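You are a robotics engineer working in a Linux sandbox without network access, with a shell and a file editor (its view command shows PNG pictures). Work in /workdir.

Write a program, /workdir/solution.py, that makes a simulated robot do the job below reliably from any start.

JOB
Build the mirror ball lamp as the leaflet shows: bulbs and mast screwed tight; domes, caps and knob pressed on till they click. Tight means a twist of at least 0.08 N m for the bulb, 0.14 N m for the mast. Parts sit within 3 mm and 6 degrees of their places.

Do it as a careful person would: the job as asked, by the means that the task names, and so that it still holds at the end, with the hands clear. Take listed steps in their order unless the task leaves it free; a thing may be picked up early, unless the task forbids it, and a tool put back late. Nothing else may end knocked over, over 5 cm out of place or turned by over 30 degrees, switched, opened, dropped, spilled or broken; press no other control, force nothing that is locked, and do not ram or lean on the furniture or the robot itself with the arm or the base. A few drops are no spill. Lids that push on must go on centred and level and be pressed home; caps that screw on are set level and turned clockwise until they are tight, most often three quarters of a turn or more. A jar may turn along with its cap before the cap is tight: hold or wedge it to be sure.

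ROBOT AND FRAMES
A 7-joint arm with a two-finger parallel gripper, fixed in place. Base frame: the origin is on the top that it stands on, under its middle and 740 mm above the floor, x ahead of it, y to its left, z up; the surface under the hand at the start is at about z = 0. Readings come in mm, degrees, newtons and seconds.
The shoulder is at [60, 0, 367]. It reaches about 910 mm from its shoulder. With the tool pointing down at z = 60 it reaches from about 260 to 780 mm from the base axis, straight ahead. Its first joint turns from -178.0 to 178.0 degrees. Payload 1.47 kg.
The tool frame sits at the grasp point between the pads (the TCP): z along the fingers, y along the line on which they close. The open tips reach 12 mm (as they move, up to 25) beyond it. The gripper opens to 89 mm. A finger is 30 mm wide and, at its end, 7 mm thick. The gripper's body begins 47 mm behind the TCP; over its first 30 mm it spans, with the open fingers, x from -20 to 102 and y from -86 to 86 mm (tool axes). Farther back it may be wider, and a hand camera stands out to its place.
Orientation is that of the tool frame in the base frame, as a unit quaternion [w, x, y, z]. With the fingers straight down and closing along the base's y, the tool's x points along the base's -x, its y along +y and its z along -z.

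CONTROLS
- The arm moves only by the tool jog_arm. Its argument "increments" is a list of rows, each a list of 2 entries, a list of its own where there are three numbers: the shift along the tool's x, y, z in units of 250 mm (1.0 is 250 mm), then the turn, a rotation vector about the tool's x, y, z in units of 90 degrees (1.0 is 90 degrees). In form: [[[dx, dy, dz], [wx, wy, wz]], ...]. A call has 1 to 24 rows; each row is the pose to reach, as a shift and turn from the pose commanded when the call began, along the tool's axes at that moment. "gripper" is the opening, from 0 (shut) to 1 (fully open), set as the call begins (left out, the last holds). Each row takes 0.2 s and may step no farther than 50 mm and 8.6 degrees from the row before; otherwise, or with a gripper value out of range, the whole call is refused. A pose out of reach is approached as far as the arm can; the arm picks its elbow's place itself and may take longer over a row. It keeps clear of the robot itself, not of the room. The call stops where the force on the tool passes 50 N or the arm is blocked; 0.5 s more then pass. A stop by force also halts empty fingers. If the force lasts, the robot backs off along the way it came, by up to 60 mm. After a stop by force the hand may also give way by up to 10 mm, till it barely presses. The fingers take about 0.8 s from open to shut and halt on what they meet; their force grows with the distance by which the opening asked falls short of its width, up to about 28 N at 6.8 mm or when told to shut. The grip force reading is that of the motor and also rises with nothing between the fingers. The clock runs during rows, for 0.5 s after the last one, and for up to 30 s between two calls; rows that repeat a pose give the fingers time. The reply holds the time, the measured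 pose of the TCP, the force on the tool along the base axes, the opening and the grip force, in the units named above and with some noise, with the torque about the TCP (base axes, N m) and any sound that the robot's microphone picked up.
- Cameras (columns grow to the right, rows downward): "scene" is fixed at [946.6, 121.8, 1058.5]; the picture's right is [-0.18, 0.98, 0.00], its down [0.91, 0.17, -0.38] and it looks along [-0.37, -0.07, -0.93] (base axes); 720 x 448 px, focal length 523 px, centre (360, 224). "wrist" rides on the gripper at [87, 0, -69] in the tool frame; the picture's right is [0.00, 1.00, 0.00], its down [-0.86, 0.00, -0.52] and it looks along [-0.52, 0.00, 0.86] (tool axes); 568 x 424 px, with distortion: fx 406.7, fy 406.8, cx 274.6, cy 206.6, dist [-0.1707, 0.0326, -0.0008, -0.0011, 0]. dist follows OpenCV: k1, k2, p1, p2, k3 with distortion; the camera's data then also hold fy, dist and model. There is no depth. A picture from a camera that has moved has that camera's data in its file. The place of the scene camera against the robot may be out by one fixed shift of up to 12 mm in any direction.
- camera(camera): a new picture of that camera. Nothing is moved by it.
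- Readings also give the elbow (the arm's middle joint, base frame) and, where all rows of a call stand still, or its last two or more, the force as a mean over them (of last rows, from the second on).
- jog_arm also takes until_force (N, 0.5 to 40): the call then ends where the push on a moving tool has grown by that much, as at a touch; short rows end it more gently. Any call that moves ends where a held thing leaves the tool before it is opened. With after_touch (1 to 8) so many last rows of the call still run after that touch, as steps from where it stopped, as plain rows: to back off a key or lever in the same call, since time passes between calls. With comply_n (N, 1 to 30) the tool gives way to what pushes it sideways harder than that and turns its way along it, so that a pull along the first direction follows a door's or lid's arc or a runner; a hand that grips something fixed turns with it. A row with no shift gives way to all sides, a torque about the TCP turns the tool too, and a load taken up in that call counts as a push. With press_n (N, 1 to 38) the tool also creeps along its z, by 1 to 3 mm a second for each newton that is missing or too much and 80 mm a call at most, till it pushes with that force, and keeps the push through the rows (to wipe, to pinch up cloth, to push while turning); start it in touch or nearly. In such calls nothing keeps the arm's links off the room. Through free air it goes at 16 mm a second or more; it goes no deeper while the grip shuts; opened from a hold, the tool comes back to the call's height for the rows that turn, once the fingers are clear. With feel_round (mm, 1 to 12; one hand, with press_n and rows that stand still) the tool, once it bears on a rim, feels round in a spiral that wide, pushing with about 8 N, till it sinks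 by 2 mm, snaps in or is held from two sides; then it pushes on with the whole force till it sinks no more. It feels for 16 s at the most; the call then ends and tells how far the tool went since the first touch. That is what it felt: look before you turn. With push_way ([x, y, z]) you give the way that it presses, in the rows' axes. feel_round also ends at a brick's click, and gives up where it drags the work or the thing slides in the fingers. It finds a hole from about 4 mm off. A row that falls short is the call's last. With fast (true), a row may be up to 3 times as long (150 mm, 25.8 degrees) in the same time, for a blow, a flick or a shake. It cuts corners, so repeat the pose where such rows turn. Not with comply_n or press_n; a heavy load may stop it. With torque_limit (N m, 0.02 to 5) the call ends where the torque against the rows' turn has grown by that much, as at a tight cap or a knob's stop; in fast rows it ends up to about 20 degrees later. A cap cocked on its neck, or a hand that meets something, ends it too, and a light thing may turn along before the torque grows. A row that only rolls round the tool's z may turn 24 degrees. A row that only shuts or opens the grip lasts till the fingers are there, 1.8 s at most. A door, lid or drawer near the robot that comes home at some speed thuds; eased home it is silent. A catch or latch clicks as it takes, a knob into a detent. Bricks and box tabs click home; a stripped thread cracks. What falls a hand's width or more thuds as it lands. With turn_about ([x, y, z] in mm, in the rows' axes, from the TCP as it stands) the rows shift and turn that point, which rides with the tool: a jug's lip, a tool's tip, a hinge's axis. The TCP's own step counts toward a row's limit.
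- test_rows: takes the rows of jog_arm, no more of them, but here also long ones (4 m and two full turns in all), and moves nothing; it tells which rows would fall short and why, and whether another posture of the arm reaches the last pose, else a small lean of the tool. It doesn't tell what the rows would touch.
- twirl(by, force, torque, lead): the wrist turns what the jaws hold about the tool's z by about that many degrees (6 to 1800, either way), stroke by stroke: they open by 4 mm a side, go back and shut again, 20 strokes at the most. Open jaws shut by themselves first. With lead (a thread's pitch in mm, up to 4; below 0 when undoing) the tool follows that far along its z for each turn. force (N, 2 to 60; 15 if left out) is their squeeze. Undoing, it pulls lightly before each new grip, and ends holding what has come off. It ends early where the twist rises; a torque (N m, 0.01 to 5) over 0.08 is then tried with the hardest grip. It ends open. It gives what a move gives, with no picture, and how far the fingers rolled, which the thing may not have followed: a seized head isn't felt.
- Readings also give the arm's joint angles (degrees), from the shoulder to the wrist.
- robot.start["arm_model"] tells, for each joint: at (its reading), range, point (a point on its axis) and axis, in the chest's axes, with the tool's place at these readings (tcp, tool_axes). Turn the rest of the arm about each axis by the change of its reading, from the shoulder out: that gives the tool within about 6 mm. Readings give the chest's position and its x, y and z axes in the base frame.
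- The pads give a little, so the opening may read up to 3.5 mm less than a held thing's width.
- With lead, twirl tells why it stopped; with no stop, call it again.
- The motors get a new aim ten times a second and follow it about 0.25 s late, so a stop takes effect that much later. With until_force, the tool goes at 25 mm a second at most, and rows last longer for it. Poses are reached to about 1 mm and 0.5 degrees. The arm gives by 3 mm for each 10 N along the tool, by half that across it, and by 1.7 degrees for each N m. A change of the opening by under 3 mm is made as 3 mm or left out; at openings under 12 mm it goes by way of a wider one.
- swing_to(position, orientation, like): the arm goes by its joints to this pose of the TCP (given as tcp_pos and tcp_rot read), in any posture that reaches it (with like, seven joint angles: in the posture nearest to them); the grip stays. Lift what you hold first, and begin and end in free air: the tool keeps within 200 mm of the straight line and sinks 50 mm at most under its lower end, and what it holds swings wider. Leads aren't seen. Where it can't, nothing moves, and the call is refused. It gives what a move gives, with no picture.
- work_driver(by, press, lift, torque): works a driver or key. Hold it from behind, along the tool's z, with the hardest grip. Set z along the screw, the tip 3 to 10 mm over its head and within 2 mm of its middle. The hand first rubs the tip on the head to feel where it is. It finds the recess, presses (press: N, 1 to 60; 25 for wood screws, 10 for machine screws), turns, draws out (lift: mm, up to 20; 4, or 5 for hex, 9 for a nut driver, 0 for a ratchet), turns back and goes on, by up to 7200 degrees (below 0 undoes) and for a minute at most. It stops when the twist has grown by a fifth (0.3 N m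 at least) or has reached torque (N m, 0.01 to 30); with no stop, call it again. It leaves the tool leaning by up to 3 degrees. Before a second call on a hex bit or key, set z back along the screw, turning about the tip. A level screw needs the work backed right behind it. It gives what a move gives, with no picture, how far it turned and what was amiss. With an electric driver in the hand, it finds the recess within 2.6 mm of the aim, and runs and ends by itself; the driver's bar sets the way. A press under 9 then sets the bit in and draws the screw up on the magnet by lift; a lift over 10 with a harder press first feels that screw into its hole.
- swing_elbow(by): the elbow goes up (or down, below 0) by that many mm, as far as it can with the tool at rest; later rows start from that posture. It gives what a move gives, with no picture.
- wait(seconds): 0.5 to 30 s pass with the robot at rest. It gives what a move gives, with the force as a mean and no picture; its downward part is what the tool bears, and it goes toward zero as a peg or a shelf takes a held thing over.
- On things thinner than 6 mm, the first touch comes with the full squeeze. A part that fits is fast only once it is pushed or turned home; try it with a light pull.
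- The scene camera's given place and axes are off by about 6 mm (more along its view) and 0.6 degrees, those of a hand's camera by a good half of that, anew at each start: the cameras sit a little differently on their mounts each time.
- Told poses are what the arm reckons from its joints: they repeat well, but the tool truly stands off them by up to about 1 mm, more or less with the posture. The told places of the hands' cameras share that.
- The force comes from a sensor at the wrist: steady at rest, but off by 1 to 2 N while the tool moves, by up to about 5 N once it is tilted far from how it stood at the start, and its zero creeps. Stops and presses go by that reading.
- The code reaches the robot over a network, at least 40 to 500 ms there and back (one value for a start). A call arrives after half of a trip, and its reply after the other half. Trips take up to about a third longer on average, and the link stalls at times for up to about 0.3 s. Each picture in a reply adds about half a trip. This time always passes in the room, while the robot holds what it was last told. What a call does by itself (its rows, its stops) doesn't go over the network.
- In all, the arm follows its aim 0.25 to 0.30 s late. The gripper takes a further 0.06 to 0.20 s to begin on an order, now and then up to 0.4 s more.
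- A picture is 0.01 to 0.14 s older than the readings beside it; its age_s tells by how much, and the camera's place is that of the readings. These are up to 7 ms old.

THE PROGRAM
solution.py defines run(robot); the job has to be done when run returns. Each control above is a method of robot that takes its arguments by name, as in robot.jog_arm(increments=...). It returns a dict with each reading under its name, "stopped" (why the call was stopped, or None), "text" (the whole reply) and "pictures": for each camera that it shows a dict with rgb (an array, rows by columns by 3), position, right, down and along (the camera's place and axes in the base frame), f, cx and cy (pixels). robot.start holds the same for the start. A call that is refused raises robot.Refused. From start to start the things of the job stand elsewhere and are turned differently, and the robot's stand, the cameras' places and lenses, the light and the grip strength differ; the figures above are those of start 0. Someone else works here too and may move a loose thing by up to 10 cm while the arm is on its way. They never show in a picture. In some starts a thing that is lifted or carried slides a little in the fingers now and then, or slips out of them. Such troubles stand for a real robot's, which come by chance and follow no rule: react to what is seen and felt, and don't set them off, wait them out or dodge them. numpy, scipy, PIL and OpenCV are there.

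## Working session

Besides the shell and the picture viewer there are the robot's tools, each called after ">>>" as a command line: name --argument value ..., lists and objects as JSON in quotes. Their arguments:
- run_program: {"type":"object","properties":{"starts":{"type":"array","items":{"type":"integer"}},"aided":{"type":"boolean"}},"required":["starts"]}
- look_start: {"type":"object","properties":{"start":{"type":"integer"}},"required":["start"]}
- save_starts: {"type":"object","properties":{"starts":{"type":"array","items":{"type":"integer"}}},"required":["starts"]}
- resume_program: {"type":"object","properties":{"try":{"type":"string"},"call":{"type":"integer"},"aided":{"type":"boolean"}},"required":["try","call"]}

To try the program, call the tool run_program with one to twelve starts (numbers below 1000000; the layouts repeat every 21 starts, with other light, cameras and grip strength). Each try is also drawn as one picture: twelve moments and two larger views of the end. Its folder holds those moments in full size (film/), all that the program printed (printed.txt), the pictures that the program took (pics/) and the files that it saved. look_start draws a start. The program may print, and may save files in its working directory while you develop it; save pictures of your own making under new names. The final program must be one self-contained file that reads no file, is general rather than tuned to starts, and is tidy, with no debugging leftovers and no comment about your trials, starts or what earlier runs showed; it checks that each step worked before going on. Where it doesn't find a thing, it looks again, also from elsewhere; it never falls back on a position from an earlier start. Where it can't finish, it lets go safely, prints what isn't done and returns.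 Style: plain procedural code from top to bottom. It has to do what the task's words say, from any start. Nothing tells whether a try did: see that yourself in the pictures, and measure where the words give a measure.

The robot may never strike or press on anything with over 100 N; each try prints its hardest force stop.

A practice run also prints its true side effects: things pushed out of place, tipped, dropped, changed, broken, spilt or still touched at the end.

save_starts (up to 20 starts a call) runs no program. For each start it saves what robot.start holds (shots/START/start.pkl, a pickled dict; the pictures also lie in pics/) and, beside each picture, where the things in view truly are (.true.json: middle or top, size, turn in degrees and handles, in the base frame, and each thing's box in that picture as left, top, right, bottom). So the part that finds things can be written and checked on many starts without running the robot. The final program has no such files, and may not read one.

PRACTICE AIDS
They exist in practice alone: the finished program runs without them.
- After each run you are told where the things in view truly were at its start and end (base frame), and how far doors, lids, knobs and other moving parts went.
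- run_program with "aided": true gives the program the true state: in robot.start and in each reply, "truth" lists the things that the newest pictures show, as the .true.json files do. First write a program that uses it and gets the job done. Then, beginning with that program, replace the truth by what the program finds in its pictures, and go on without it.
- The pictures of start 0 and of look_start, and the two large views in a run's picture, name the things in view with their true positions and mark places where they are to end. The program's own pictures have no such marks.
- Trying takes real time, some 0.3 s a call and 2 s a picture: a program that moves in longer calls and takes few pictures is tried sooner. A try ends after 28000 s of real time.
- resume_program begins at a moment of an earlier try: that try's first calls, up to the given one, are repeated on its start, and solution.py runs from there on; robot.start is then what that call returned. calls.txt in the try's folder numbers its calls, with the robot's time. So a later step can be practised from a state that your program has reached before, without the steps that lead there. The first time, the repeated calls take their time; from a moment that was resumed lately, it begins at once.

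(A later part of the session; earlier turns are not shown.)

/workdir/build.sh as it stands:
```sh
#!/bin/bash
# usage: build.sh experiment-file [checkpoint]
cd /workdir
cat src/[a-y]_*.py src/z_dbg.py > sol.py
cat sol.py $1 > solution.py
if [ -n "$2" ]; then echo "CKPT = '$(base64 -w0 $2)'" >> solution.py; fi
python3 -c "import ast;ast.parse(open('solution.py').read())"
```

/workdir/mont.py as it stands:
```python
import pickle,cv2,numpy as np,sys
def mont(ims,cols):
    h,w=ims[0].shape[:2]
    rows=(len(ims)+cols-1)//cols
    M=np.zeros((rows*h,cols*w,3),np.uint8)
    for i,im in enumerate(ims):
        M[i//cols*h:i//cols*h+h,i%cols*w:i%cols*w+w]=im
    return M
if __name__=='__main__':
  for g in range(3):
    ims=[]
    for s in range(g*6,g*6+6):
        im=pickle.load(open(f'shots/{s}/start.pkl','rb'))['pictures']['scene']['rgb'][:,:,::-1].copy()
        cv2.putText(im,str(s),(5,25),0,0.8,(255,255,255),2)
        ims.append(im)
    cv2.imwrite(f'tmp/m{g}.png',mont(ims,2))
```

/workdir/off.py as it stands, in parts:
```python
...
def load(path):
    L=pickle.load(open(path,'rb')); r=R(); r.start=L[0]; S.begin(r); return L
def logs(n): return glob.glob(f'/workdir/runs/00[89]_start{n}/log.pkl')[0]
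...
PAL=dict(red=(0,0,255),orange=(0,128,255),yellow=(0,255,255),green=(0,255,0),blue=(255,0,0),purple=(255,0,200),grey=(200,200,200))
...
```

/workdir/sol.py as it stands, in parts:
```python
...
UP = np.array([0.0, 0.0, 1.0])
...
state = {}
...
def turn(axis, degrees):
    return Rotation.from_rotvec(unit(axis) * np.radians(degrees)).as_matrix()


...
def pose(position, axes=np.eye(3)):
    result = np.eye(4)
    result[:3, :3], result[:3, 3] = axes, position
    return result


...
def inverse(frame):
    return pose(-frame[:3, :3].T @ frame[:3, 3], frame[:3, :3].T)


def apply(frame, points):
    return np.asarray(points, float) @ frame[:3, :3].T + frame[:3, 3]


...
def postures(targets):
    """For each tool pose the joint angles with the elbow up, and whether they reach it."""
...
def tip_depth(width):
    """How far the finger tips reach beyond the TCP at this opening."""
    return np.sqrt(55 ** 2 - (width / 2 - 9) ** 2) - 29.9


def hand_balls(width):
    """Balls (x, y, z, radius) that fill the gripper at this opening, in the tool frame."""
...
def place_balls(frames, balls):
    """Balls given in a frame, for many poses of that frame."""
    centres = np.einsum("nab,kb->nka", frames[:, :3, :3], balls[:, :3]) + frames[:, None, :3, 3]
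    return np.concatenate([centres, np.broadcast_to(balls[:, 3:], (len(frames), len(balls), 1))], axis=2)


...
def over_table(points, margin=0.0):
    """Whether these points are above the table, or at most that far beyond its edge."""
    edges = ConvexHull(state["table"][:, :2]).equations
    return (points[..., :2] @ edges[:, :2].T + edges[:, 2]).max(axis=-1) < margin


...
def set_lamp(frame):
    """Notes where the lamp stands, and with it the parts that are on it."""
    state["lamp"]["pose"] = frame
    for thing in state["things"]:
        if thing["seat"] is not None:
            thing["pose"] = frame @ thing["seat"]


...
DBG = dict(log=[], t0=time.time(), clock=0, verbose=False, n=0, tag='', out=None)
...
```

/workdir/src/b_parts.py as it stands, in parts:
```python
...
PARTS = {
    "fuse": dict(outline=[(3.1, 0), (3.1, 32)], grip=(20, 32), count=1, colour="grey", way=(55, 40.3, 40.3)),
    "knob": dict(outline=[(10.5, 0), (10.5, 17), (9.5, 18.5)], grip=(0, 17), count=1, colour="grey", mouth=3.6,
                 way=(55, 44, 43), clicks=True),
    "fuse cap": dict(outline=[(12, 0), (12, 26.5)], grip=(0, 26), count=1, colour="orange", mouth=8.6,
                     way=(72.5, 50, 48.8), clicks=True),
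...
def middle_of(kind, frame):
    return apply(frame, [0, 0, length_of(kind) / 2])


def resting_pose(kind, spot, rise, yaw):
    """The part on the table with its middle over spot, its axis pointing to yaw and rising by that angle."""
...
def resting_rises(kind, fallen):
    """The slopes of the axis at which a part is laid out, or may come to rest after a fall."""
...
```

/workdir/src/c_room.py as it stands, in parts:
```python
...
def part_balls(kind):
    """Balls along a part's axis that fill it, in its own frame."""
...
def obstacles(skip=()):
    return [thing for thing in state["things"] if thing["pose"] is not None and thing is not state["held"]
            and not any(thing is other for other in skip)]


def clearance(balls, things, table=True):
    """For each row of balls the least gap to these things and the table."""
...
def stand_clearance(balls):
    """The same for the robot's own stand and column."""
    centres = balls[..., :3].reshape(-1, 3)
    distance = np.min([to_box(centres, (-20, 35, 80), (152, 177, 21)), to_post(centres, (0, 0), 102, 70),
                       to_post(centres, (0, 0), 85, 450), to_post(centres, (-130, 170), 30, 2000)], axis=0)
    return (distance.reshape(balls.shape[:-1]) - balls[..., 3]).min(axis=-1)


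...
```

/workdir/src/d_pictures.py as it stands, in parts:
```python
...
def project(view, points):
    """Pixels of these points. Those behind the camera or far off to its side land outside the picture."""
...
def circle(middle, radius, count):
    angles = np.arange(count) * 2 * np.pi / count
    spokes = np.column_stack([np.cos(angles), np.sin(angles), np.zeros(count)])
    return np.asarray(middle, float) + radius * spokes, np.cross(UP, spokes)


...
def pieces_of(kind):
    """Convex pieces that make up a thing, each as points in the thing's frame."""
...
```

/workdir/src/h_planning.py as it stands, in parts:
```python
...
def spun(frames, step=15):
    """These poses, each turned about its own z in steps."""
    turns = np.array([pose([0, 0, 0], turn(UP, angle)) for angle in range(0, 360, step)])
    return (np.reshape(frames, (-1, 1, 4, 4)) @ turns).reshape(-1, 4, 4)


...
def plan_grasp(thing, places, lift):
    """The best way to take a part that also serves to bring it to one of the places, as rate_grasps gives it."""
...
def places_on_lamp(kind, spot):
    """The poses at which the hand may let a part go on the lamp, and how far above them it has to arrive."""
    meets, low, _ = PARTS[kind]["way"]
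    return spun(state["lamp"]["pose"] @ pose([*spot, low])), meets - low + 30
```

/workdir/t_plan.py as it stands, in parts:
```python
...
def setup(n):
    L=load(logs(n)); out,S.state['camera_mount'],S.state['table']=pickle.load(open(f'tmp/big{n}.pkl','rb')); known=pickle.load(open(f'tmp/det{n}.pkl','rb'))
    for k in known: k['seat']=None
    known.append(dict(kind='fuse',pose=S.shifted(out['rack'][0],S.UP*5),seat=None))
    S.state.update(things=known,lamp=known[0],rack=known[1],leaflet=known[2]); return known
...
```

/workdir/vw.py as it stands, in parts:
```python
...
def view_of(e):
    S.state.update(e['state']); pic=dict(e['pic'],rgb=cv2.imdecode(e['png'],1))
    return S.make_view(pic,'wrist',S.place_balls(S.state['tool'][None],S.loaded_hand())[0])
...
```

```bash
cd /workdir && ls -la --time-style=full-iso runs | head -40; ls runs/020*/ | head -20; cat runs/020*/dbg.txt | cut -c1-220 | head -70
```

```text
total 168
drwxr-xr-x 42 agent agent 4096 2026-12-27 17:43:33.878887401 +0000 .
drwxr-xr-x  8 agent agent 4096 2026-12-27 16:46:22.595041497 +0000 ..
drwxr-xr-x  3 agent agent 4096 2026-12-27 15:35:46.667231727 +0000 002_start1
drwxr-xr-x  4 agent agent 4096 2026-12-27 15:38:42.523223830 +0000 004_start0
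drwxr-xr-x  4 agent agent 4096 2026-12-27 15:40:48.443218175 +0000 005_start0
drwxr-xr-x  4 agent agent 4096 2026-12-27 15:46:11.915203648 +0000 006_start13
drwxr-xr-x  4 agent agent 4096 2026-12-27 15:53:47.371183194 +0000 007_start0
drwxr-xr-x  4 agent agent 4096 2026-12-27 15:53:45.975183257 +0000 007_start10
drwxr-xr-x  4 agent agent 4096 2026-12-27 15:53:46.931183214 +0000 007_start3
drwxr-xr-x  4 agent agent 4096 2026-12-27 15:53:45.979183257 +0000 007_start4
drwxr-xr-x  4 agent agent 4096 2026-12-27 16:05:47.491150854 +0000 008_start0
drwxr-xr-x  4 agent agent 4096 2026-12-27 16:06:02.947150160 +0000 008_start1
drwxr-xr-x  4 agent agent 4096 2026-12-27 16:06:00.171150285 +0000 008_start10
drwxr-xr-x  4 agent agent 4096 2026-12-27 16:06:02.987150158 +0000 008_start2
drwxr-xr-x  4 agent agent 4096 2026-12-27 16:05:48.110331007 +0000 008_start3
drwxr-xr-x  4 agent agent 4096 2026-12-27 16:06:02.267150191 +0000 008_start4
drwxr-xr-x  4 agent agent 4096 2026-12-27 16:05:44.495150989 +0000 008_start5
drwxr-xr-x  4 agent agent 4096 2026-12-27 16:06:14.651149635 +0000 008_start6
drwxr-xr-x  4 agent agent 4096 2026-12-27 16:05:50.267150730 +0000 008_start7
drwxr-xr-x  4 agent agent 4096 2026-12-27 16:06:11.887149759 +0000 008_start8
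drwxr-xr-x  4 agent agent 4096 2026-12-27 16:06:11.663149769 +0000 008_start9
drwxr-xr-x  4 agent agent 4096 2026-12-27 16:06:59.159147636 +0000 009_start11
drwxr-xr-x  4 agent agent 4096 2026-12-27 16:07:19.527146721 +0000 009_start12
drwxr-xr-x  4 agent agent 4096 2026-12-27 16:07:20.967146656 +0000 009_start13
drwxr-xr-x  4 agent agent 4096 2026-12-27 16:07:13.363146998 +0000 009_start14
drwxr-xr-x  4 agent agent 4096 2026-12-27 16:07:10.903147108 +0000 009_start15
drwxr-xr-x  4 agent agent 4096 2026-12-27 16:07:29.315146282 +0000 009_start16
drwxr-xr-x  4 agent agent 4096 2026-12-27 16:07:16.879146840 +0000 009_start17
drwxr-xr-x  4 agent agent 4096 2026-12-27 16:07:19.383146728 +0000 009_start18
drwxr-xr-x  4 agent agent 4096 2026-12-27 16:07:15.143146918 +0000 009_start19
drwxr-xr-x  4 agent agent 4096 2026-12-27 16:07:26.035146429 +0000 009_start20
drwxr-xr-x  4 agent agent 4096 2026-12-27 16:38:36.975062407 +0000 010_start0
drwxr-xr-x  4 agent agent 4096 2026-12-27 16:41:59.879053295 +0000 011_start0
drwxr-xr-x  4 agent agent 4096 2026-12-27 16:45:57.499042624 +0000 012_start0
drwxr-xr-x  4 agent agent 4096 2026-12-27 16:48:03.631036959 +0000 013_start0
drwxr-xr-x  4 agent agent 4096 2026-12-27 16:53:11.099023151 +0000 014_start0
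drwxr-xr-x  4 agent agent 4096 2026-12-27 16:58:39.979008381 +0000 015_start0
drwxr-xr-x  3 agent agent 4096 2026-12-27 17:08:48.642981047 +0000 016_start0
drwxr-xr-x  3 agent agent 4096 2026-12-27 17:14:07.970966706 +0000 017_start0
calls.txt
ckpt_608.pkl
ckpt_631.pkl
ckpt_659.pkl
dbg.txt
film
film.png
pics
printed.txt
solution.py
views.pkl
564|1335    . z 129.9 F [-0.7,0.2,-2.7] T [0.2,0.09,-0.13] w 61.6 {'taken': ''}
568|1349    . z 140.5 F [-1.6,0.8,-0.9] T [-0.1,-0.23,0.02] w 0.0 {'stopped': 'row 10: touch'}
569|1351    . z 139.4 F [-5.8,-0.2,9.5] T [-0.17,-0.07,0.01] w 0.0 {'heard': 'snap'}
569|1351 tips 10 139.4 [-5.8,-0.2,9.5]
570|1354 tips 15 139.3 [-7.9,-1.0,14.9]
571|1356 tips 20 139.3 [-10.3,-2.0,19.9]
572|1358 tips 30 139.3 [-13.8,-3.3,28.1]
574|1359 truth [('bulb',[-69.5,53.9,77.9],0,[48.0,106.0]),('blue dome',[-69.5,53.9,78.9],0,[40.0,115.0])]
578|1369    . z 139.4 F [-1.1,0.6,-1.1] T [-0.06,-0.21,0.03] w 0.0 {'stopped': 'row 10: touch'}
579|1371 tips 10 139.3 [-7.6,-1.6,9.6]
580|1373 tips 15 139.3 [-10.8,-2.2,15.2]
581|1376 tips 20 139.3 [-14.0,-4.5,21.1]
582|1378 tips 30 139.2 [-19.2,-6.1,30.2]
584|1380 truth [('yellow dome',[72.0,-55.2,78.7],0,[40.0,115.0])]
584|1380 ===== collar (4.3,5,np.float64(50.0))
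588|1386 refit collar [1.1,0.6,-0.4] turn 0.01 score 0.94
593|1393 grip collar 31.7 expected 32.0 F [-1.2,0.5,-1.8]
595|1395 held collar foot [0.56,-0.25,0.33] turn [-0.0,1.9,-0.0] [0.76,0.73,1.0]
598|1399 lamp [0.57,0.59,0.12] edges 0.95 share 0.26
598|1399 held collar foot [-0.2,0.01,0.1] turn [0.1,-2.9,0.0] [0.84,0.73,1.0]
601|1403 above [0.2,0.3,211.7] [-1.2,0.4,-2.1]
602|1406    . z 206.4 F [0.6,1.5,-3.2] T [-0.04,-0.23,0.05] w 31.7 {'stopped': 'row 13: touch'}
602|1406 down [0.8,-0.1,177.6] [0.6,1.5,-3.2]
603|1416    . z 160.6 F [-2.1,0.2,-0.2] T [-0.04,-0.22,0.05] w 31.7 {'stopped': 'row 8: it sank and bears again,or is held from two sides','the tool went since the first touch': [-0.3,0.3,0.2]}
603|1416 pressed [1.1,-0.2,131.8] [-2.1,0.2,-0.2]
604|1418 down [1.6,-0.4,143.0]
605|1418 lamp [-0.1,-0.11,0.1] edges 0.93 share 0.26
605|1418 held collar foot [-0.12,-0.07,-0.06] turn [-0.03,-0.59,-0.0] [0.78,0.67,1.0]
605|1418 in [1.8,-0.4,142.9]
608|1421 truth [('collar',[0.9,-0.4,99.6],0,[92.0,105.0]),('mast',[0.9,-0.4,128.6],0,[48.0,208.0])]
608|1421 checkpoint collar
608|1421 ===== ball (2.1,0,np.float64(38.0))
612|1428 refit ball [1.1,0.1,-0.2] turn 0.11 score 0.6
616|1434 grip ball 20.0 expected 20.0 F [-0.8,0.4,-1.5]
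618|1436 held ball foot [-2.1,0.0,0.2] turn [-0.1,-1.6,-0.0] [0.51,0.6,0.78]
621|1441 lamp [0.47,0.05,0.25] edges 0.92 share 0.14
621|1441 held ball foot [2.7,-0.3,0.4] turn [0.1,1.7,0.0] [0.59,0.58,0.77]
625|1445 above [0.0,-1.2,211.3] [-1.0,0.5,-2.8]
627|1455    . z 205.3 F [-0.2,0.5,-1.5] T [-0.02,-0.2,0.03] w 20.0 {'stopped': 'row 14: touch'}
627|1455 down [0.0,0.0,104.0] [-0.2,0.5,-1.5]
628|1455 lamp [-0.26,0.02,-0.02] edges 0.94 share 0.12
628|1455 held ball foot [-2.2,-0.5,-0.6] turn [0.3,-1.1,0.0] [0.61,0.6,0.75]
628|1455 in [2.4,-0.1,104.6]
631|1458 truth [('collar',[0.7,-0.2,99.4],0,[92.0,105.0]),('mirror ball',[-0.0,-0.9,150.4],0,[105.0,195.0]),('mast',[0.7,-0.2,128.4],0,[48.0,208.0])]
631|1458 checkpoint ball
631|1458 ===== top cap (4.8,30,np.float64(34.0))
635|1465 refit top cap [-0.99,0.33,0.12] turn 0.0 score 0.97
638|1471 grip top cap 16.1 expected 16.0 F [-0.7,0.3,-1.9]
639|1472    . z 90.2 F [-0.7,0.0,-1.9] T [0.07,-0.28,0.04] w 0.0 {'stopped': 'row 3: the held thing left the tool'}
640|1472 held top cap foot [0.0,0.0,0.0] turn [-0.0,-0.0,0.0] [0.0,0.0,0.0]
643|1477 lamp [-0.44,0.16,0.3] edges 0.94 share 0.21
643|1477 held top cap foot [0.0,0.0,0.0] turn [0.0,-0.0,-0.0] [0.0,0.0,0.0]
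647|1481 above [0.1,0.4,211.1] [-0.7,0.0,-1.8]
648|1483    . z 233.8 F [-1.0,0.4,-1.2] T [-0.04,-0.09,0.13] w 0.0 {'stopped': 'row 5: touch'}
648|1483 down [0.7,-0.1,203.5] [-1.0,0.4,-1.2]
649|1500    . z 232.3 F [0.5,1.0,5.5] T [-0.07,-0.15,0.13] w 0.0 {'the tool went since the first touch': [-2.0,2.6,-1.3]}
649|1500 pressed [2.2,3.3,201.9] [0.5,1.0,5.5]
650|1502    . z 232.8 F [-1.2,1.8,-0.1] T [-0.03,-0.1,0.14] w 0.0 {'stopped': 'row 2: touch'}
650|1502 down [1.6,3.4,202.4]
651|1504 plain [5.1,2.8,199.9] [-5.6,1.3,26.1]
652|1506 pull [5.2,2.8,199.8] [-2.9,2.2,19.9]
653|1508 pull [5.1,2.9,199.8] [-1.2,2.9,15.8]
654|1510 pull [5.0,3.0,199.9] [1.6,4.0,9.4]
655|1511 pull [5.0,3.2,200.0] [3.4,4.7,5.2]
656|1511 lamp [0.15,0.05,0.14] edges 0.95 share 0.21
656|1511 held top cap foot [-0.0,-0.0,0.0] turn [-0.0,-0.0,-0.0] [0.0,0.0,0.0]
656|1511 in [4.8,3.3,199.9]
659|1515 truth [('collar',[0.7,-0.6,98.9],0,[92.0,105.0]),('mirror ball',[0.0,-1.3,149.9],0,[105.0,195.0]),('mast',[0.8,-0.6,127.9],0,[48.0,208.0])]
659|1515 checkpoint top cap
```

```bash
cd /workdir && sed -n '/def run/,$p' exp0.py | head -70; cat t_plan.py; cat vw.py; cat off.py | head -60
```

```text
def run(robot):
    robot = Counting(robot)
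    if not dbg_restore(robot):
        begin(robot)
        explore(robot)
        dbg_checkpoint('explored')
    note(robot.start)
from off import *
def setup(n):
    L=load(logs(n)); out,S.state['camera_mount'],S.state['table']=pickle.load(open(f'tmp/big{n}.pkl','rb')); known=pickle.load(open(f'tmp/det{n}.pkl','rb'))
    for k in known: k['seat']=None
    known.append(dict(kind='fuse',pose=S.shifted(out['rack'][0],S.UP*5),seat=None))
    S.state.update(things=known,lamp=known[0],rack=known[1],leaflet=known[2]); return known
if __name__=='__main__':
  for n in map(int,sys.argv[1:]):
    known=setup(n); t0=time.time(); txt=[]
    for kind,spot in S.STEPS:
        T=[t for t in known if t['kind']==kind and t['seat'] is None]
        for th in T:
            plan=S.plan_grasp(th,*S.places_on_lamp(kind,spot))
            if len(plan)>1: break
        if len(plan)==1 or plan[0]>9: txt.append(kind[:6]+(':%.0f/%d'%S.DBG['plan'][:2] if len(plan)>1 else ':NONE'))
        th.update(seat=S.pose([*spot,S.PARTS[kind]['way'][2]])); S.set_lamp(known[0]['pose'])
    print(n,' '.join(txt),'t%.0f'%(time.time()-t0),flush=True)
"""view saved views: vw.py run [tag-substring ...] -> tmp/o.png"""
import sys,pickle,numpy as np,cv2,glob
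import sol as S
from mont import mont
def entries(run):
    p=glob.glob(f'/workdir/runs/{run}*/views.pkl')[0]; out=[]
    with open(p,'rb') as f:
        while True:
            try: out.append(pickle.load(f))
            except EOFError: return out
def view_of(e):
    S.state.update(e['state']); pic=dict(e['pic'],rgb=cv2.imdecode(e['png'],1))
    return S.make_view(pic,'wrist',S.place_balls(S.state['tool'][None],S.loaded_hand())[0])
if __name__=='__main__':
    E=entries(sys.argv[1]); ims=[]
    for e in E:
        if any(t in e['tag'] or t==str(e['n']) for t in sys.argv[2:]):
            im=cv2.imdecode(e['png'],1)[:,:,::-1].copy(); cv2.putText(im,f"{e['n']} {e['tag']}",(5,20),0,.6,(0,255,255),2); ims.append(im)
    cv2.imwrite('tmp/o.png',mont(ims,min(3,len(ims))))
    print(len(ims))
"""Offline helpers: rebuild views from logs."""
import pickle,glob,json,sys,time,numpy as np,cv2
import sol as S
from mont import mont
class R: pass
def load(path):
    L=pickle.load(open(path,'rb')); r=R(); r.start=L[0]; S.begin(r); return L
def logs(n): return glob.glob(f'/workdir/runs/00[89]_start{n}/log.pkl')[0]
def view_of(e):
    S.state.update(tool=e['tool'],joints=e['joints'],width=e.get('width',88.9))
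    balls=S.place_balls(e['tool'][None],S.hand_balls(S.state['width']))[0]
    if e['tag']=='scene': return S.make_view(e['pic'],'scene',np.vstack([balls,S.arm_balls(e['joints'][None])[0]]))
    return S.make_view(e['pic'],'wrist',balls)
def truth(L):
    out=[]
    for t in L[0].get('truth',[])+[t for e in L[1:] for t in e.get('truth',[])]:
        if not any(o['name']==t['name'] and np.linalg.norm(np.subtract(o['centre'],t['centre']))<3 for o in out): out.append(t)
    return out
PAL=dict(red=(0,0,255),orange=(0,128,255),yellow=(0,255,255),green=(0,255,0),blue=(255,0,0),purple=(255,0,200),grey=(200,200,200))
def colour_picture(v,names=PAL):
    im=np.zeros(v['rgb'].shape,np.float32)
    for k in names: im+=v['colours'][k][...,None]*np.array(PAL.get(k,(255,255,255)))
    im[v['hidden']]*=0.4; im[v['hidden']]+=30
    return np.clip(im,0,255).astype(np.uint8)
def draw(v,things,scale=1,im=None,col=(0,255,0)):
    if im is None: im=cv2.resize(v['rgb'][:,:,::-1],None,fx=scale,fy=scale,interpolation=cv2.INTER_CUBIC)
    for kind,T in things:
        if T is None: continue
        for p in S.project(v,S.edges_of(kind,T,v,3 if scale<2 else 1.5)[0]):
            x,y=np.rint((p+.5)*scale-.5).astype(int)
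            if 0<=x<im.shape[1] and 0<=y<im.shape[0]: im[y,x]=col
    return im
```

```bash
cd /workdir && for r in 016 017 018 019; do echo == $r; cat runs/$r*/dbg.txt | cut -c1-200 | grep -v -E 'held|lamp \[|refit|checkpoint' | head -48; done
```

```text
== 016
398|960    . z 206.7 F [-0.9,1.0,-1.0] T [-0.12,-0.16,0.03] w 12.8 {'fingers rolled': 720.0,'strokes': 5}
399|1027    . z 205.0 F [-1.3,0.9,-1.3] T [-0.1,-0.26,0.04] w 12.8 {'fingers rolled': 720.0,'strokes': 7}
400|1028 ===== (1.7,20,np.float64(32.0))
== 017
400|1028 ===== (2.1,20,np.float64(32.0))
== 018
400|1028 ===== (3.6,-40,np.float64(32.0))
412|1045 shut 14.1 [-0.2,-0.3,0.2] -0.02
413|1048 turned [0.2,0.0,-9.6] F [0.4,-0.3,0.1] axial 0.14
414|1051 turned [-0.0,-0.1,-10.2] F [0.0,0.2,0.2] axial 0.14
415|1054 turned [0.1,-0.2,-9.6] F [0.3,0.3,0.1] axial 0.1
416|1057 turned [-0.1,0.0,-10.5] F [0.4,0.8,-0.1] axial 0.1
417|1060 turned [0.3,-0.0,-9.7] F [0.1,0.9,0.9] axial 0.09
420|1063 [0.1,-0.1,48.0]
420|1063 ===== (5.0,-40,np.float64(48.0))
431|1081 shut 29.7 [0.0,-0.1,0.1] 0.02
432|1082    . z 77.5 F [-1.3,0.4,-1.5] T [-0.02,0.03,-0.19] w 29.7 {'stopped': 'row 3: the torque grew by the amount asked'}
432|1082 turned [-0.03,-0.1,-0.72] F [-0.3,-0.1,-0.1] axial -0.2
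433|1084    . z 77.5 F [-1.2,0.6,-1.4] T [-0.03,0.02,-0.18] w 29.7 {'stopped': 'row 3: the torque grew by the amount asked'}
433|1084 turned [-0.02,0.04,-0.73] F [-0.2,0.1,0.0] axial -0.19
434|1085    . z 77.7 F [-1.4,0.7,-1.2] T [-0.08,0.01,-0.14] w 29.7 {'stopped': 'row 3: the torque grew by the amount asked'}
434|1085 turned [0.05,0.04,-0.88] F [-0.4,0.2,0.2] axial -0.15
435|1086    . z 77.7 F [-1.4,0.5,-1.3] T [-0.05,0.03,-0.18] w 29.7 {'stopped': 'row 3: the torque grew by the amount asked'}
435|1086 turned [-0.02,0.04,-0.73] F [-0.4,0.0,0.1] axial -0.19
436|1088    . z 77.7 F [-1.5,0.6,-1.5] T [-0.06,-0.01,-0.15] w 29.7 {'stopped': 'row 3: the torque grew by the amount asked'}
436|1088 turned [-0.03,-0.1,-0.72] F [-0.5,0.1,-0.1] axial -0.16
439|1092 [0.1,-0.0,48.1]
== 019
439|1092    . z 138.7 F [-1.0,0.6,-1.8] T [-0.08,0.02,0.01] w 48.4 {'taken': ''}
439|1092 ===== (4.9,-40,np.float64(48.0))
448|1105 shut 29.7 [-0.8,-1.0,1.0] 0.11
449|1107 turned [-0.1,-0.1,-2.4] F [0.3,-0.2,0.2] axial 0.36
450|1108 turned [-0.0,0.0,-3.2] F [0.4,0.3,0.3] axial 0.44
451|1110 turned [0.1,0.3,-6.0] F [0.5,0.7,0.7] axial 0.35
452|1111 turned [0.0,0.3,-8.7] F [-2.0,1.3,0.8] axial 0.4
453|1112 turned [0.2,-0.1,-9.0] F [-4.6,1.7,2.0] axial 0.37
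456|1116 [0.0,-0.1,48.0]
456|1116 ===== blue dome (4.6,-30,np.float64(66.6583356944051))
465|1135 grip blue dome 50.4 expected 48.7 F [-0.8,-0.3,-1.7]
473|1146 above [-69.9,55.0,109.0] [-1.0,0.4,-2.2]
474|1152    . z 95.3 F [-0.7,0.5,-1.3] T [0.03,-0.14,-0.06] w 50.4 {'stopped': 'row 24: touch'}
474|1152 down [-70.3,54.2,42.5] [-0.7,0.5,-1.3]
475|1169    . z 95.0 F [-2.6,4.5,7.8] T [0.28,-0.11,-0.07] w 50.4 {'the tool went since the first touch': [0.8,-1.0,-0.2]}
475|1169 pressed [-70.2,53.5,42.2] [-2.6,4.5,7.8]
476|1169 in [-71.6,52.8,41.8]
479|1174 truth [('blue dome',[-71.1,53.8,79.0],0,[41.0,116.0])]
479|1174 ===== green dome (4.0,60,np.float64(66.6583356944051))
486|1187 grip green dome 50.4 expected 48.7 F [-1.1,0.5,-1.5]
496|1201 above [69.3,55.1,109.0] [-0.6,-0.3,-2.0]
497|1207    . z 89.9 F [-1.1,-0.3,-1.3] T [-0.11,-0.16,0.28] w 50.4 {'stopped': 'row 24: touch'}
497|1207 down [70.7,54.6,40.8] [-1.1,-0.3,-1.3]
498|1214 pressed [69.5,54.5,38.5] [-1.4,-0.8,-1.6]
499|1214 in [70.6,53.8,39.2]
502|1218 truth [('bulb',[71.0,53.6,78.2],0,[48.0,106.0]),('green dome',[71.0,53.6,79.2],0,[40.0,115.0])]
502|1218 ===== yellow dome (6.9,80,np.float64(66.6583356944051))
510|1231 grip yellow dome 50.4 expected 48.7 F [-0.8,0.7,-1.5]
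513|1233 swing refused [52.8,53.6,-10.2,79.8,14.9,37.9,163.4] [-24.3,39.6,24.0,78.2,55.2,99.7,-117.6] it found no way there; nothing moved
534|1260 above [69.4,-55.2,109.4] [-0.6,-0.1,-2.9]
535|1266    . z 91.3 F [0.7,-0.3,-3.4] T [0.25,0.0,-0.14] w 50.4 {'stopped': 'row 23: touch'}
535|1266 down [70.4,-55.4,48.0] [0.7,-0.3,-3.4]
536|1283    . z 88.3 F [4.2,-2.9,4.6] T [0.37,-0.11,-0.2] w 50.4 {'the tool went since the first touch': [0.0,-1.9,-0.8]}
536|1283 pressed [67.9,-56.0,45.0] [4.2,-2.9,4.6]
537|1283 in [67.4,-58.3,44.8]
540|1288 truth [('yellow dome',[68.9,-56.8,80.0],0,[41.0,116.0]),('bulb',[68.9,-56.8,78.0],0,[48.0,106.0])]
540|1288 ===== red dome (4.3,60,np.float64(66.6583356944051))
548|1306 grip red dome 50.4 expected 48.7 F [-1.3,0.1,-1.8]
558|1320 above [-70.4,-54.3,108.4] [-0.8,0.4,-2.9]
559|1325    . z 94.0 F [-0.9,0.2,-1.7] T [0.18,0.07,-0.15] w 50.4 {'stopped': 'row 24: touch'}
559|1325 down [-70.0,-55.7,44.6] [-0.9,0.2,-1.7]
560|1333 pressed [-69.7,-54.6,42.6] [-0.3,0.2,-2.4]
561|1333 in [-70.3,-54.7,43.2]
564|1337 truth [('bulb',[-70.2,-55.1,77.9],0,[48.0,106.0]),('red dome',[-70.2,-55.1,78.9],0,[40.0,115.0])]
564|1337 ===== collar (4.3,60,np.float64(66.6583356944051))
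```

```bash
cd /workdir && sed -n '/^def run/,$p' runs/018*/solution.py | grep -v CKPT | head -60; grep -n -i "twirl" runs/01[4-7]*/calls.txt | head; grep -n "def nut" -A28 runs/018*/solution.py | head -50
```

```text
def run(robot):
    robot = Counting(robot)
    if not dbg_restore(robot):
        begin(robot)
        explore(robot)
        dbg_checkpoint('explored')
    note(robot.start)
    t = [t for t in state['things'] if t['kind'] == 'mast'][0]
    t['seat'] = pose([0, 0, 48]); set_lamp(state['lamp']['pose'])
    for grip in ((24, 45), (0, 21)):
        PARTS['mast']['grip'] = grip
        grasp, opening, joints = plan_grasp(t, 50)
        dbg('=====', DBG['plan'])
        set_opening(robot, opening); travel(robot, joints)
        DBG['tag'] = 'pre nut'
        refit_lamp(take_view(robot))
        target = t['pose'] @ grasp
        settle(robot, shifted(target, -30 * target[:3, 2]), 0.5)
        jog(robot, target, step=5, until_force=6)
        note(robot.wait(seconds=0.5)); F0, T0 = state['force'], state['torque']
        set_opening(robot, 0)
        take_view(robot)
        def axial():
            return (state['torque'] - T0 + np.cross((state['tool'][:3, 3] - t['pose'][:3, 3]) / 1000, state['force'] - F0))[2]
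        dbg('shut', state['width'], state['force'] - F0, axial())
        for k in range(5):
            about = apply(inverse(state['tool']), t['pose'][:3, 3]); way = state['tool'][:3, :3].T @ -UP
            before = state['tool']
            r = note(robot.jog_arm(increments=[[[0, 0, 0], (way * a / 90).tolist()] for a in np.arange(1, 11) * 1.0], turn_about=about.tolist(), torque_limit=0.22))
            dbg('turned', turn_vector(state['tool'][:3, :3] @ before[:3, :3].T), 'F', state['force'] - F0, 'axial', axial())
            if abs(axial()) > 0.3: break
        set_opening(robot, opening)
        jog(robot, shifted(state['tool'], -BACK * state['tool'][:3, 2]), step=15)
        DBG['tag'] = 'after nut'
        refit_lamp(take_view(robot)); dbg(turn_vector(state['lamp']['pose'][:3, :3]))
    PARTS['mast']['grip'] = (24, 45)
    dbg_checkpoint('tight')
runs/014_start0/calls.txt:240:240 416.9 s twirl
runs/014_start0/calls.txt:274:274 538.4 s twirl
runs/014_start0/calls.txt:313:313 672.3 s twirl
runs/014_start0/calls.txt:356:356 802.3 s twirl
runs/014_start0/calls.txt:389:389 852.6 s twirl
runs/015_start0/calls.txt:240:240 416.9 s twirl
runs/015_start0/calls.txt:274:274 536.7 s twirl
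runs/015_start0/calls.txt:313:313 662.4 s twirl
runs/015_start0/calls.txt:356:356 790.2 s twirl
runs/015_start0/calls.txt:394:394 918.2 s twirl
```

```bash
cd /workdir && cat >> src/h_planning.py <<'EOF'
def free_spots(thing):
    """A few spots on the table that have much room round them and are easy to reach."""
    cells = state["table"][over_table(state["table"], -90)]
    probes = np.vstack([[0, 0, 15], circle((0, 0, 15), 55, 8)[0], circle((0, 0, 150), 110, 8)[0]])
    balls = np.pad(cells[:, None] + probes, ((0, 0), (0, 0), (0, 1)))
    room = np.minimum(clearance(balls, obstacles([thing]), table=False), stand_clearance(balls))
    scores = (np.minimum(room, 60) - ((np.hypot(cells[:, 0], cells[:, 1]) - 470) / 30) ** 2
              - np.linalg.norm(cells - state["lamp"]["pose"][:3, 3], axis=1) / 60)
    spots = []
    for _ in range(2):
        spots.append(cells[scores.argmax()])
        scores[np.linalg.norm(cells - spots[-1], axis=1) < 100] = -np.inf
    return spots


def places_on_table(thing, rise):
    """Poses at which a part may be set down on the table with its axis at this rise."""
    if rise == 90:
        return spun([resting_pose(thing["kind"], spot, rise, 0) for spot in free_spots(thing)])
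    return spun([resting_pose(thing["kind"], spot, rise, yaw) @ pose([0, 0, 0], turn(UP, 0))
                 for spot in free_spots(thing) for yaw in range(0, 360, 30)], 180)


EOF
cat > t_rel.py <<'EOF'
from t_plan import *
for n in map(int,sys.argv[1:]):
    known=setup(n); t0=time.time(); txt=[]
    for kind,spot in S.STEPS:
        T=[t for t in known if t['kind']==kind and t['seat'] is None]
        th=T[0]
        if kind in('bulb','mast') or 'dome' in kind:
            best=(np.inf,); 
            for t in T:
                plan=S.plan_grasp(t,*S.places_on_lamp(kind,spot))
                if plan[0]<best[0]: best,th,d=plan,t,S.DBG['plan']
                if best[0]<9: break
            if best[0]>11:
                s=kind[:6]+(':%.0f/%d'%d[:2] if len(best)>1 else ':NONE')+'(r%.0f)'%np.hypot(*th['pose'][:2,3])
                rise=90 if 'dome' in kind else S.resting_rises(kind,False)[0]
                places=S.places_on_table(th,rise)
                plan=S.plan_grasp(th,places,S.LIFT)
                s+=' rel'+(':%.0f/%d'%S.DBG['plan'][:2] if len(plan)>1 else ':NONE')
                out=[]
                for p in places[:24:6] if rise!=90 else places[:1]:
                    th['pose']=p; plan=S.plan_grasp(th,*S.places_on_lamp(kind,spot)); out.append('%.0f/%d'%S.DBG['plan'][:2] if len(plan)>1 else 'NONE')
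                txt.append(s+' then '+','.join(out)+';')
        th.update(seat=S.pose([*spot,S.PARTS[kind]['way'][2]])); S.set_lamp(known[0]['pose'])
        if kind in('bulb','mast'):
            w=25 if kind=='bulb' else 6; tip=27 if kind=='bulb' else 135
            tools=S.spun(th['pose']@S.pose([0,0,tip+S.tip_depth(w)],S.turn([0,1,0],180)))
            g=S.clearance(S.place_balls(tools,S.hand_balls(w+14)),S.obstacles([th]),table=False)
            j,ok=S.postures(tools)
            if g.min()<5 or ok.mean()<.8: txt.append('sweep %s %.0f %.2f'%(kind,g.min(),ok.mean()))
    print(n,' '.join(txt),'t%.0f'%(time.time()-t0),flush=True)
EOF
./build.sh exp0.py; export OMP_NUM_THREADS=1 OPENBLAS_NUM_THREADS=1; (timeout 570 python3 t_rel.py 1 10 12 13 15 2 3 4 5 6 > tmp/a.txt 2>&1 &  timeout 570 python3 t_rel.py 16 17 18 19 20 7 8 9 11 14 > tmp/b.txt 2>&1; wait); cat tmp/a.txt tmp/b.txt
```

```text
1 bulb:18/90(r583) rel:14/90 then 5/70,6/70,7/80,5/70; mast:NONE(r621) rel:3/90 then 7/70,7/70,8/70,7/70; yellow:NONE(r795) rel:NONE then 2/0; t37
10 bulb:NONE(r594) rel:NONE then 5/70,6/60,11/90,8/60; mast:NONE(r801) rel:6/110 then 7/70,8/70,12/80,10/70; blue d:18/70(r245) rel:17/70 then 3/-20; green :18/-60(r310) rel:NONE then 2/0; t40
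12 green :NONE(r239) rel:NONE then 2/0; t28
13 bulb:NONE(r561) rel:NONE then 6/70,8/70,16/70,6/60; bulb:NONE(r611) rel:NONE then 5/70,8/70,11/80,6/60; bulb:NONE(r495) rel:NONE then 5/70,8/70,11/80,6/60; red do:20/80(r292) rel:NONE then 2/10; t56
15 bulb:NONE(r334) rel:NONE then 5/70,6/80,8/90,5/70; bulb:NONE(r423) rel:4/-90 then 5/70,6/80,8/80,6/70; yellow:11/90(r651) rel:15/70 then 2/0; t55
2 mast:16/70(r864) rel:13/-70 then 7/70,8/70,7/70,7/70; t27
3  t22
4 bulb:12/80(r287) rel:5/-70 then 5/70,6/70,7/70,5/70; red do:17/70(r294) rel:17/70 then 2/0; t43
5  t20
6 bulb:12/80(r388) rel:9/80 then 5/70,6/80,8/90,5/70; mast:13/80(r808) rel:8/-90 then 7/70,8/70,10/80,7/70; t41
16 bulb:12/80(r365) rel:3/-110 then 5/70,6/70,10/90,5/70; bulb:NONE(r519) rel:NONE then 6/60,6/60,13/60,6/60; t40
17 blue d:NONE(r247) rel:NONE then 3/-10; green :NONE(r242) rel:NONE then 2/0; t27
18 bulb:12/-70(r503) rel:2/-90 then 6/60,7/60,9/80,6/60; bulb:NONE(r807) rel:4/100 then 6/60,7/60,9/70,6/60; bulb:13/90(r478) rel:4/-110 then 5/70,6/60,8/90,5/70; bulb:18/90(r661) rel:13/90 then 5/70,6/60,7/90,5/70; t66
19  t18
20 blue d:11/-60(r323) rel:11/80 then 2/-10; yellow:14/80(r885) rel:14/70 then 2/0; t48
7 bulb:12/80(r651) rel:6/-90 then 6/70,6/70,7/80,6/70; t43
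8  t20
9  t18
Traceback (most recent call last):
  File "/workdir/t_rel.py", line 3, in <module>
    known=setup(n); t0=time.time(); txt=[]
  File "/workdir/t_plan.py", line 3, in setup
    L=load(logs(n)); out,S.state['camera_mount'],S.state['table']=pickle.load(open(f'tmp/big{n}.pkl','rb')); known=pickle.load(open(f'tmp/det{n}.pkl','rb'))
           ~~~~^^^
  File "/workdir/off.py", line 8, in logs
    def logs(n): return glob.glob(f'/workdir/runs/00[89]_start{n}/log.pkl')[0]
                        ~~~~~~~~~~~~~~~~~~~~~~~~~~~~~~~~~~~~~~~~~~~~~~~~~~~^^^
IndexError: list index out of range
```

View /workdir/runs/020_start0/film.png

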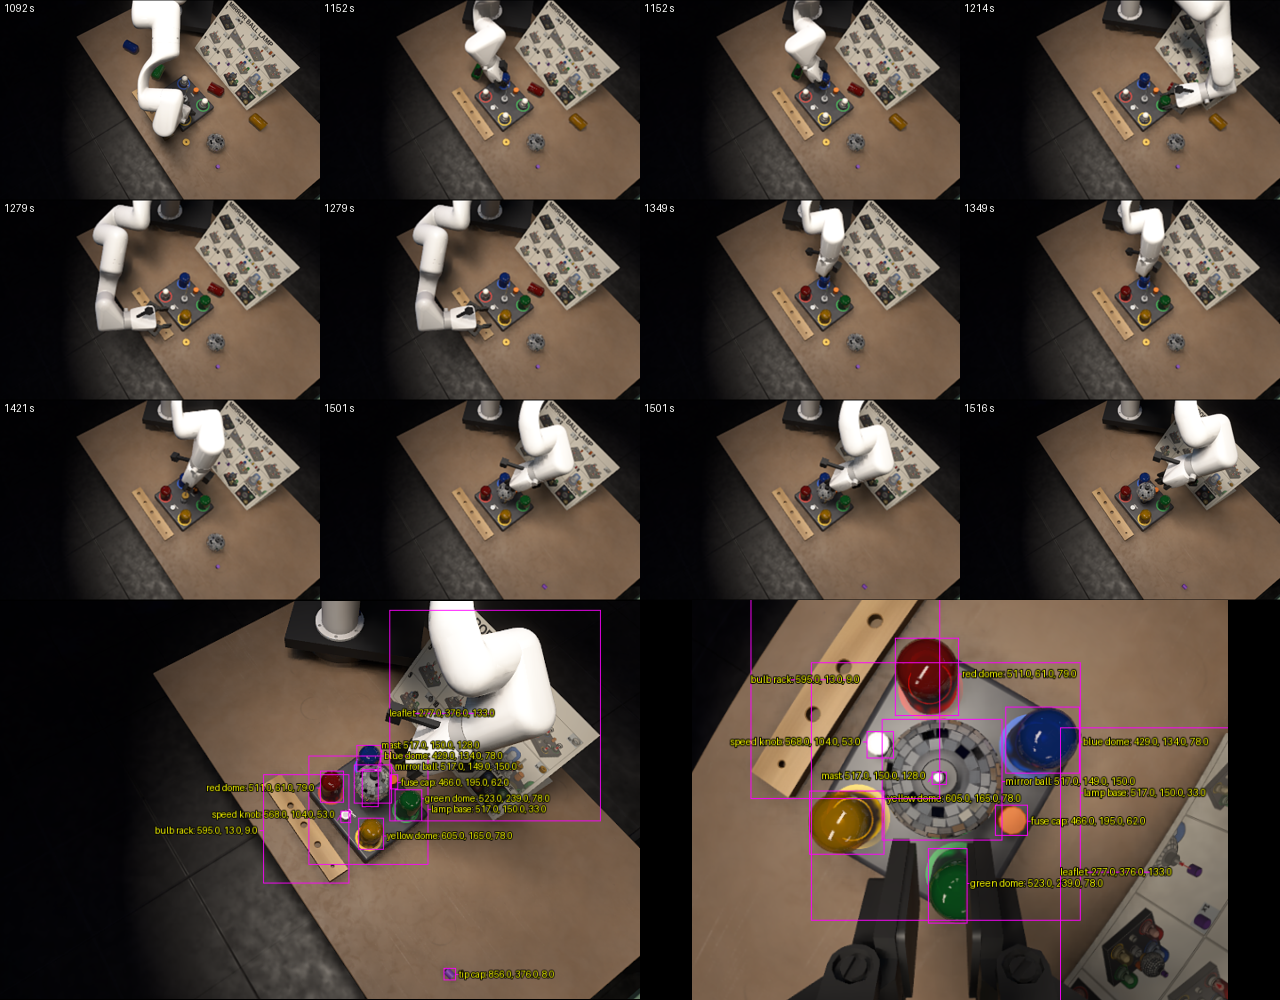

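```bash
cd /workdir && cat > t_map.py <<'EOF'
from t_plan import *
def mapof(known,size=430,s=0.42):
    im=np.full((size,size,3),255,np.uint8)
    f=lambda p:np.rint(np.c_[size/2-p[:,1]*s*0.55,size-60-p[:,0]*s*0.55*1.0]).astype(np.int32)
    f=lambda p:np.rint(np.c_[size/2-(p[:,1]-c[1])*s,size/2-(p[:,0]-c[0])*s]).astype(np.int32)
    P=np.array([t['pose'][:3,3] for t in known if t['pose'] is not None]+[[100,0,0]]); c=(P.min(0)+P.max(0))/2
    cv2.fillConvexPoly(im,cv2.convexHull(f(S.state['table'])),(215,225,235))
    for t in known+[S.STAND]:
        if t['pose'] is None: continue
        col=PAL.get(S.PARTS[t['kind']]['colour']) if t['kind'] in S.PARTS and S.PARTS[t['kind']]['colour']!='grey' else (255,0,255) if t['kind']=='bulb' else (60,60,60) if t['kind'] in S.PARTS else (160,160,160)
        for piece in S.pieces_of(t['kind']): cv2.fillConvexPoly(im,cv2.convexHull(f(S.apply(t['pose'],piece))),col)
    return im
if __name__=='__main__':
    ims=[]
    for n in map(int,sys.argv[1:]):
        known=setup(n); im=mapof(known,480,0.5); cv2.putText(im,str(n),(5,20),0,.7,(0,0,0),2); ims.append(im)
        for t in known:
            if t['kind']=='bulb':
                b=S.place_balls(t['pose'][None],S.part_balls('bulb'))
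                near=sorted((round(float(S.clearance(b,[o],False)[0]),1),o['kind']) for o in known if o is not t)[:2]
                if near[0][0]<15: print(n,np.round(t['pose'][:3,3]),'rise %.0f'%np.degrees(np.arcsin(t['pose'][2,2])),near, np.round(S.inverse(known[1]['pose'])@t['pose'],2)[:2,2:].tolist())
    cv2.imwrite('tmp/o.png',mont(ims,3))
EOF
python3 t_map.py 10 13 15 16 17 18
```

```text
10 [ 264. -532.   14.] rise -2 [(2.1, 'rack'), (25.7, 'lamp')] [[0.99, -52.07], [0.12, 35.65]]
10 [  88. -493.   14.] rise -2 [(14.8, 'rack'), (25.6, 'reflector')] [[-0.98, -203.49], [0.19, -61.38]]
13 [556.  77.  14.] rise -2 [(7.9, 'bulb'), (8.6, 'lamp')] [[-0.89, -67.89], [0.46, 36.76]]
13 [598. 124.  14.] rise -2 [(7.4, 'lamp'), (11.7, 'rack')] [[-0.91, -5.26], [0.42, 39.76]]
13 [492.  50.  14.] rise -3 [(9.4, 'rack'), (10.8, 'bulb')] [[-0.95, -132.12], [-0.31, 62.03]]
15 [286. 173.  14.] rise -1 [(3.2, 'lamp'), (25.8, 'leaflet')] [[-0.98, -274.87], [-0.21, 267.09]]
15 [352. 234.  14.] rise -1 [(-4.7, 'leaflet'), (19.2, 'lamp')] [[-0.05, -184.53], [1.0, 260.72]]
16 [519.  16.  13.] rise -1 [(2.1, 'rack'), (76.8, 'bulb')] [[1.0, -239.72], [-0.07, -37.58]]
18 [659.  55.  14.] rise 0 [(0.1, 'rack'), (80.0, 'ball')] [[-0.95, -111.28], [0.31, -52.75]]
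```

View /workdir/tmp/o.png

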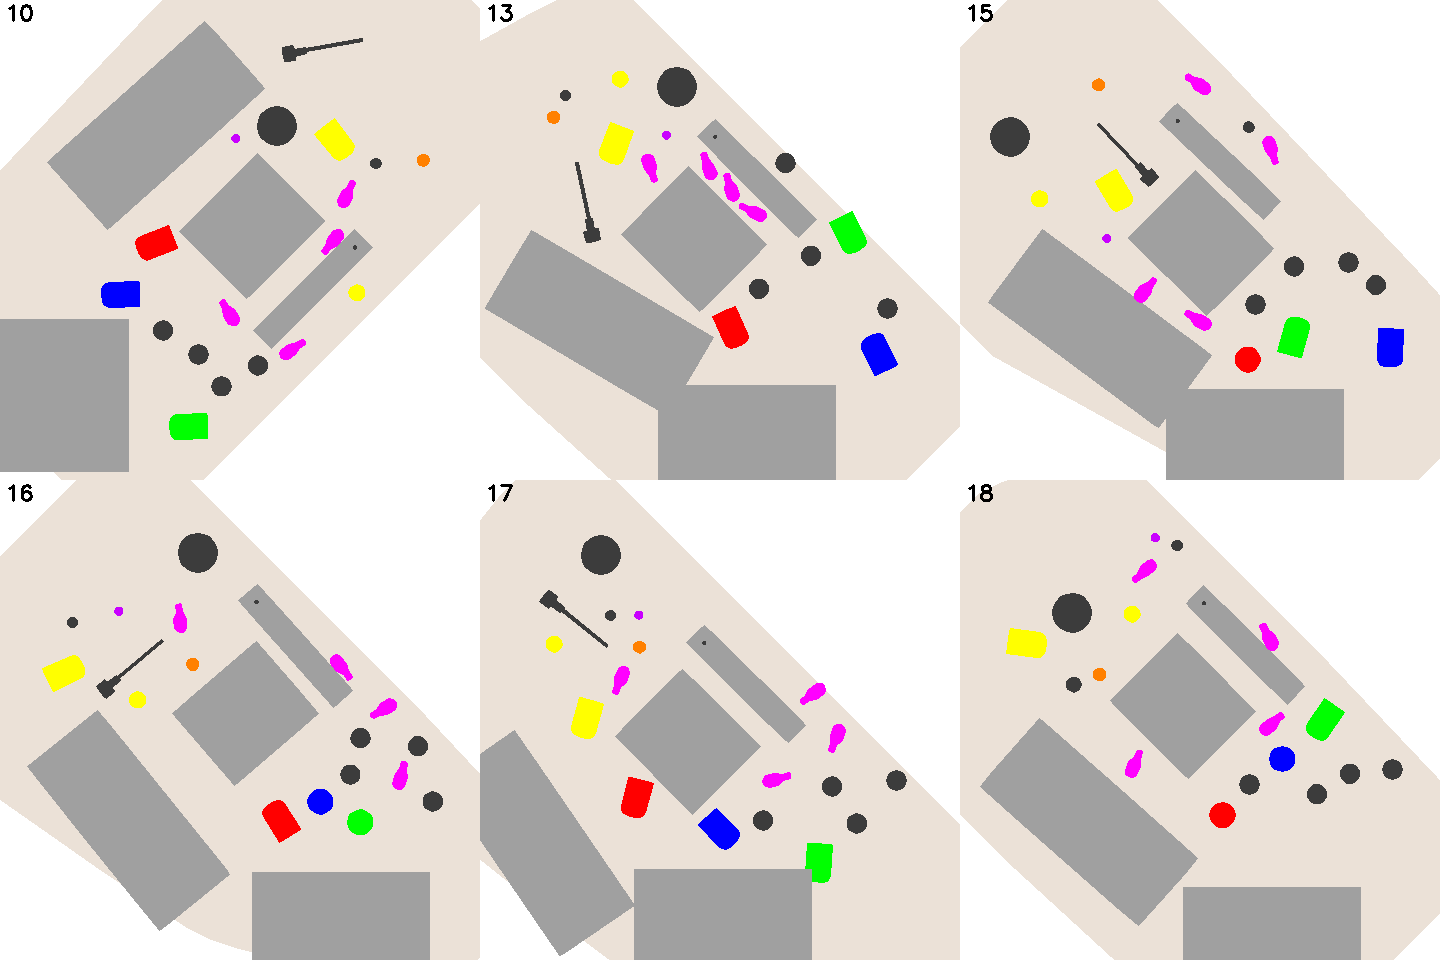

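```bash
cd /workdir && cat > tmp/crop.py <<'EOF'
import sys; sys.path.insert(0,'/workdir')
from t_plan import *
ims=[]
for n,kind,idx in ((17,'green dome',0),(12,'green dome',0),(13,'bulb',None),(15,'bulb',None),(10,'bulb',None),(17,'blue dome',0)):
    L=load(logs(n)); known=setup(n)
    th=[t for t in known if t['kind']==kind]
    if idx is None:
        th=sorted(th,key=lambda t:S.clearance(S.place_balls(t['pose'][None],S.part_balls('bulb')),[o for o in known if o is not t],False)[0])
    p=S.middle_of(kind,th[0]['pose']); best=None
    for e in L[1:]:
        if 'pic' not in e or e['tag']=='scene': continue
        v=view_of(e); px=S.project(v,p); d=np.linalg.norm(px-[284,180])*1+np.linalg.norm(v['pose'][:3,3]-p)*.5
        if best is None or d<best[0]: best=(d,v,px)
    d,v,px=best; im=cv2.getRectSubPix(v['rgb'][:,:,::-1].copy(),(200,160),tuple(map(float,px))); im=cv2.resize(im,None,fx=2.2,fy=2.2,interpolation=cv2.INTER_CUBIC)
    im=(255*(im/255.)**.7).astype(np.uint8); cv2.putText(im,f'{n} {kind}',(5,20),0,.6,(0,255,255),2); ims.append(im)
cv2.imwrite('tmp/o.png',mont(ims,3))
EOF
python3 tmp/crop.py
```

```text
(no output)
```

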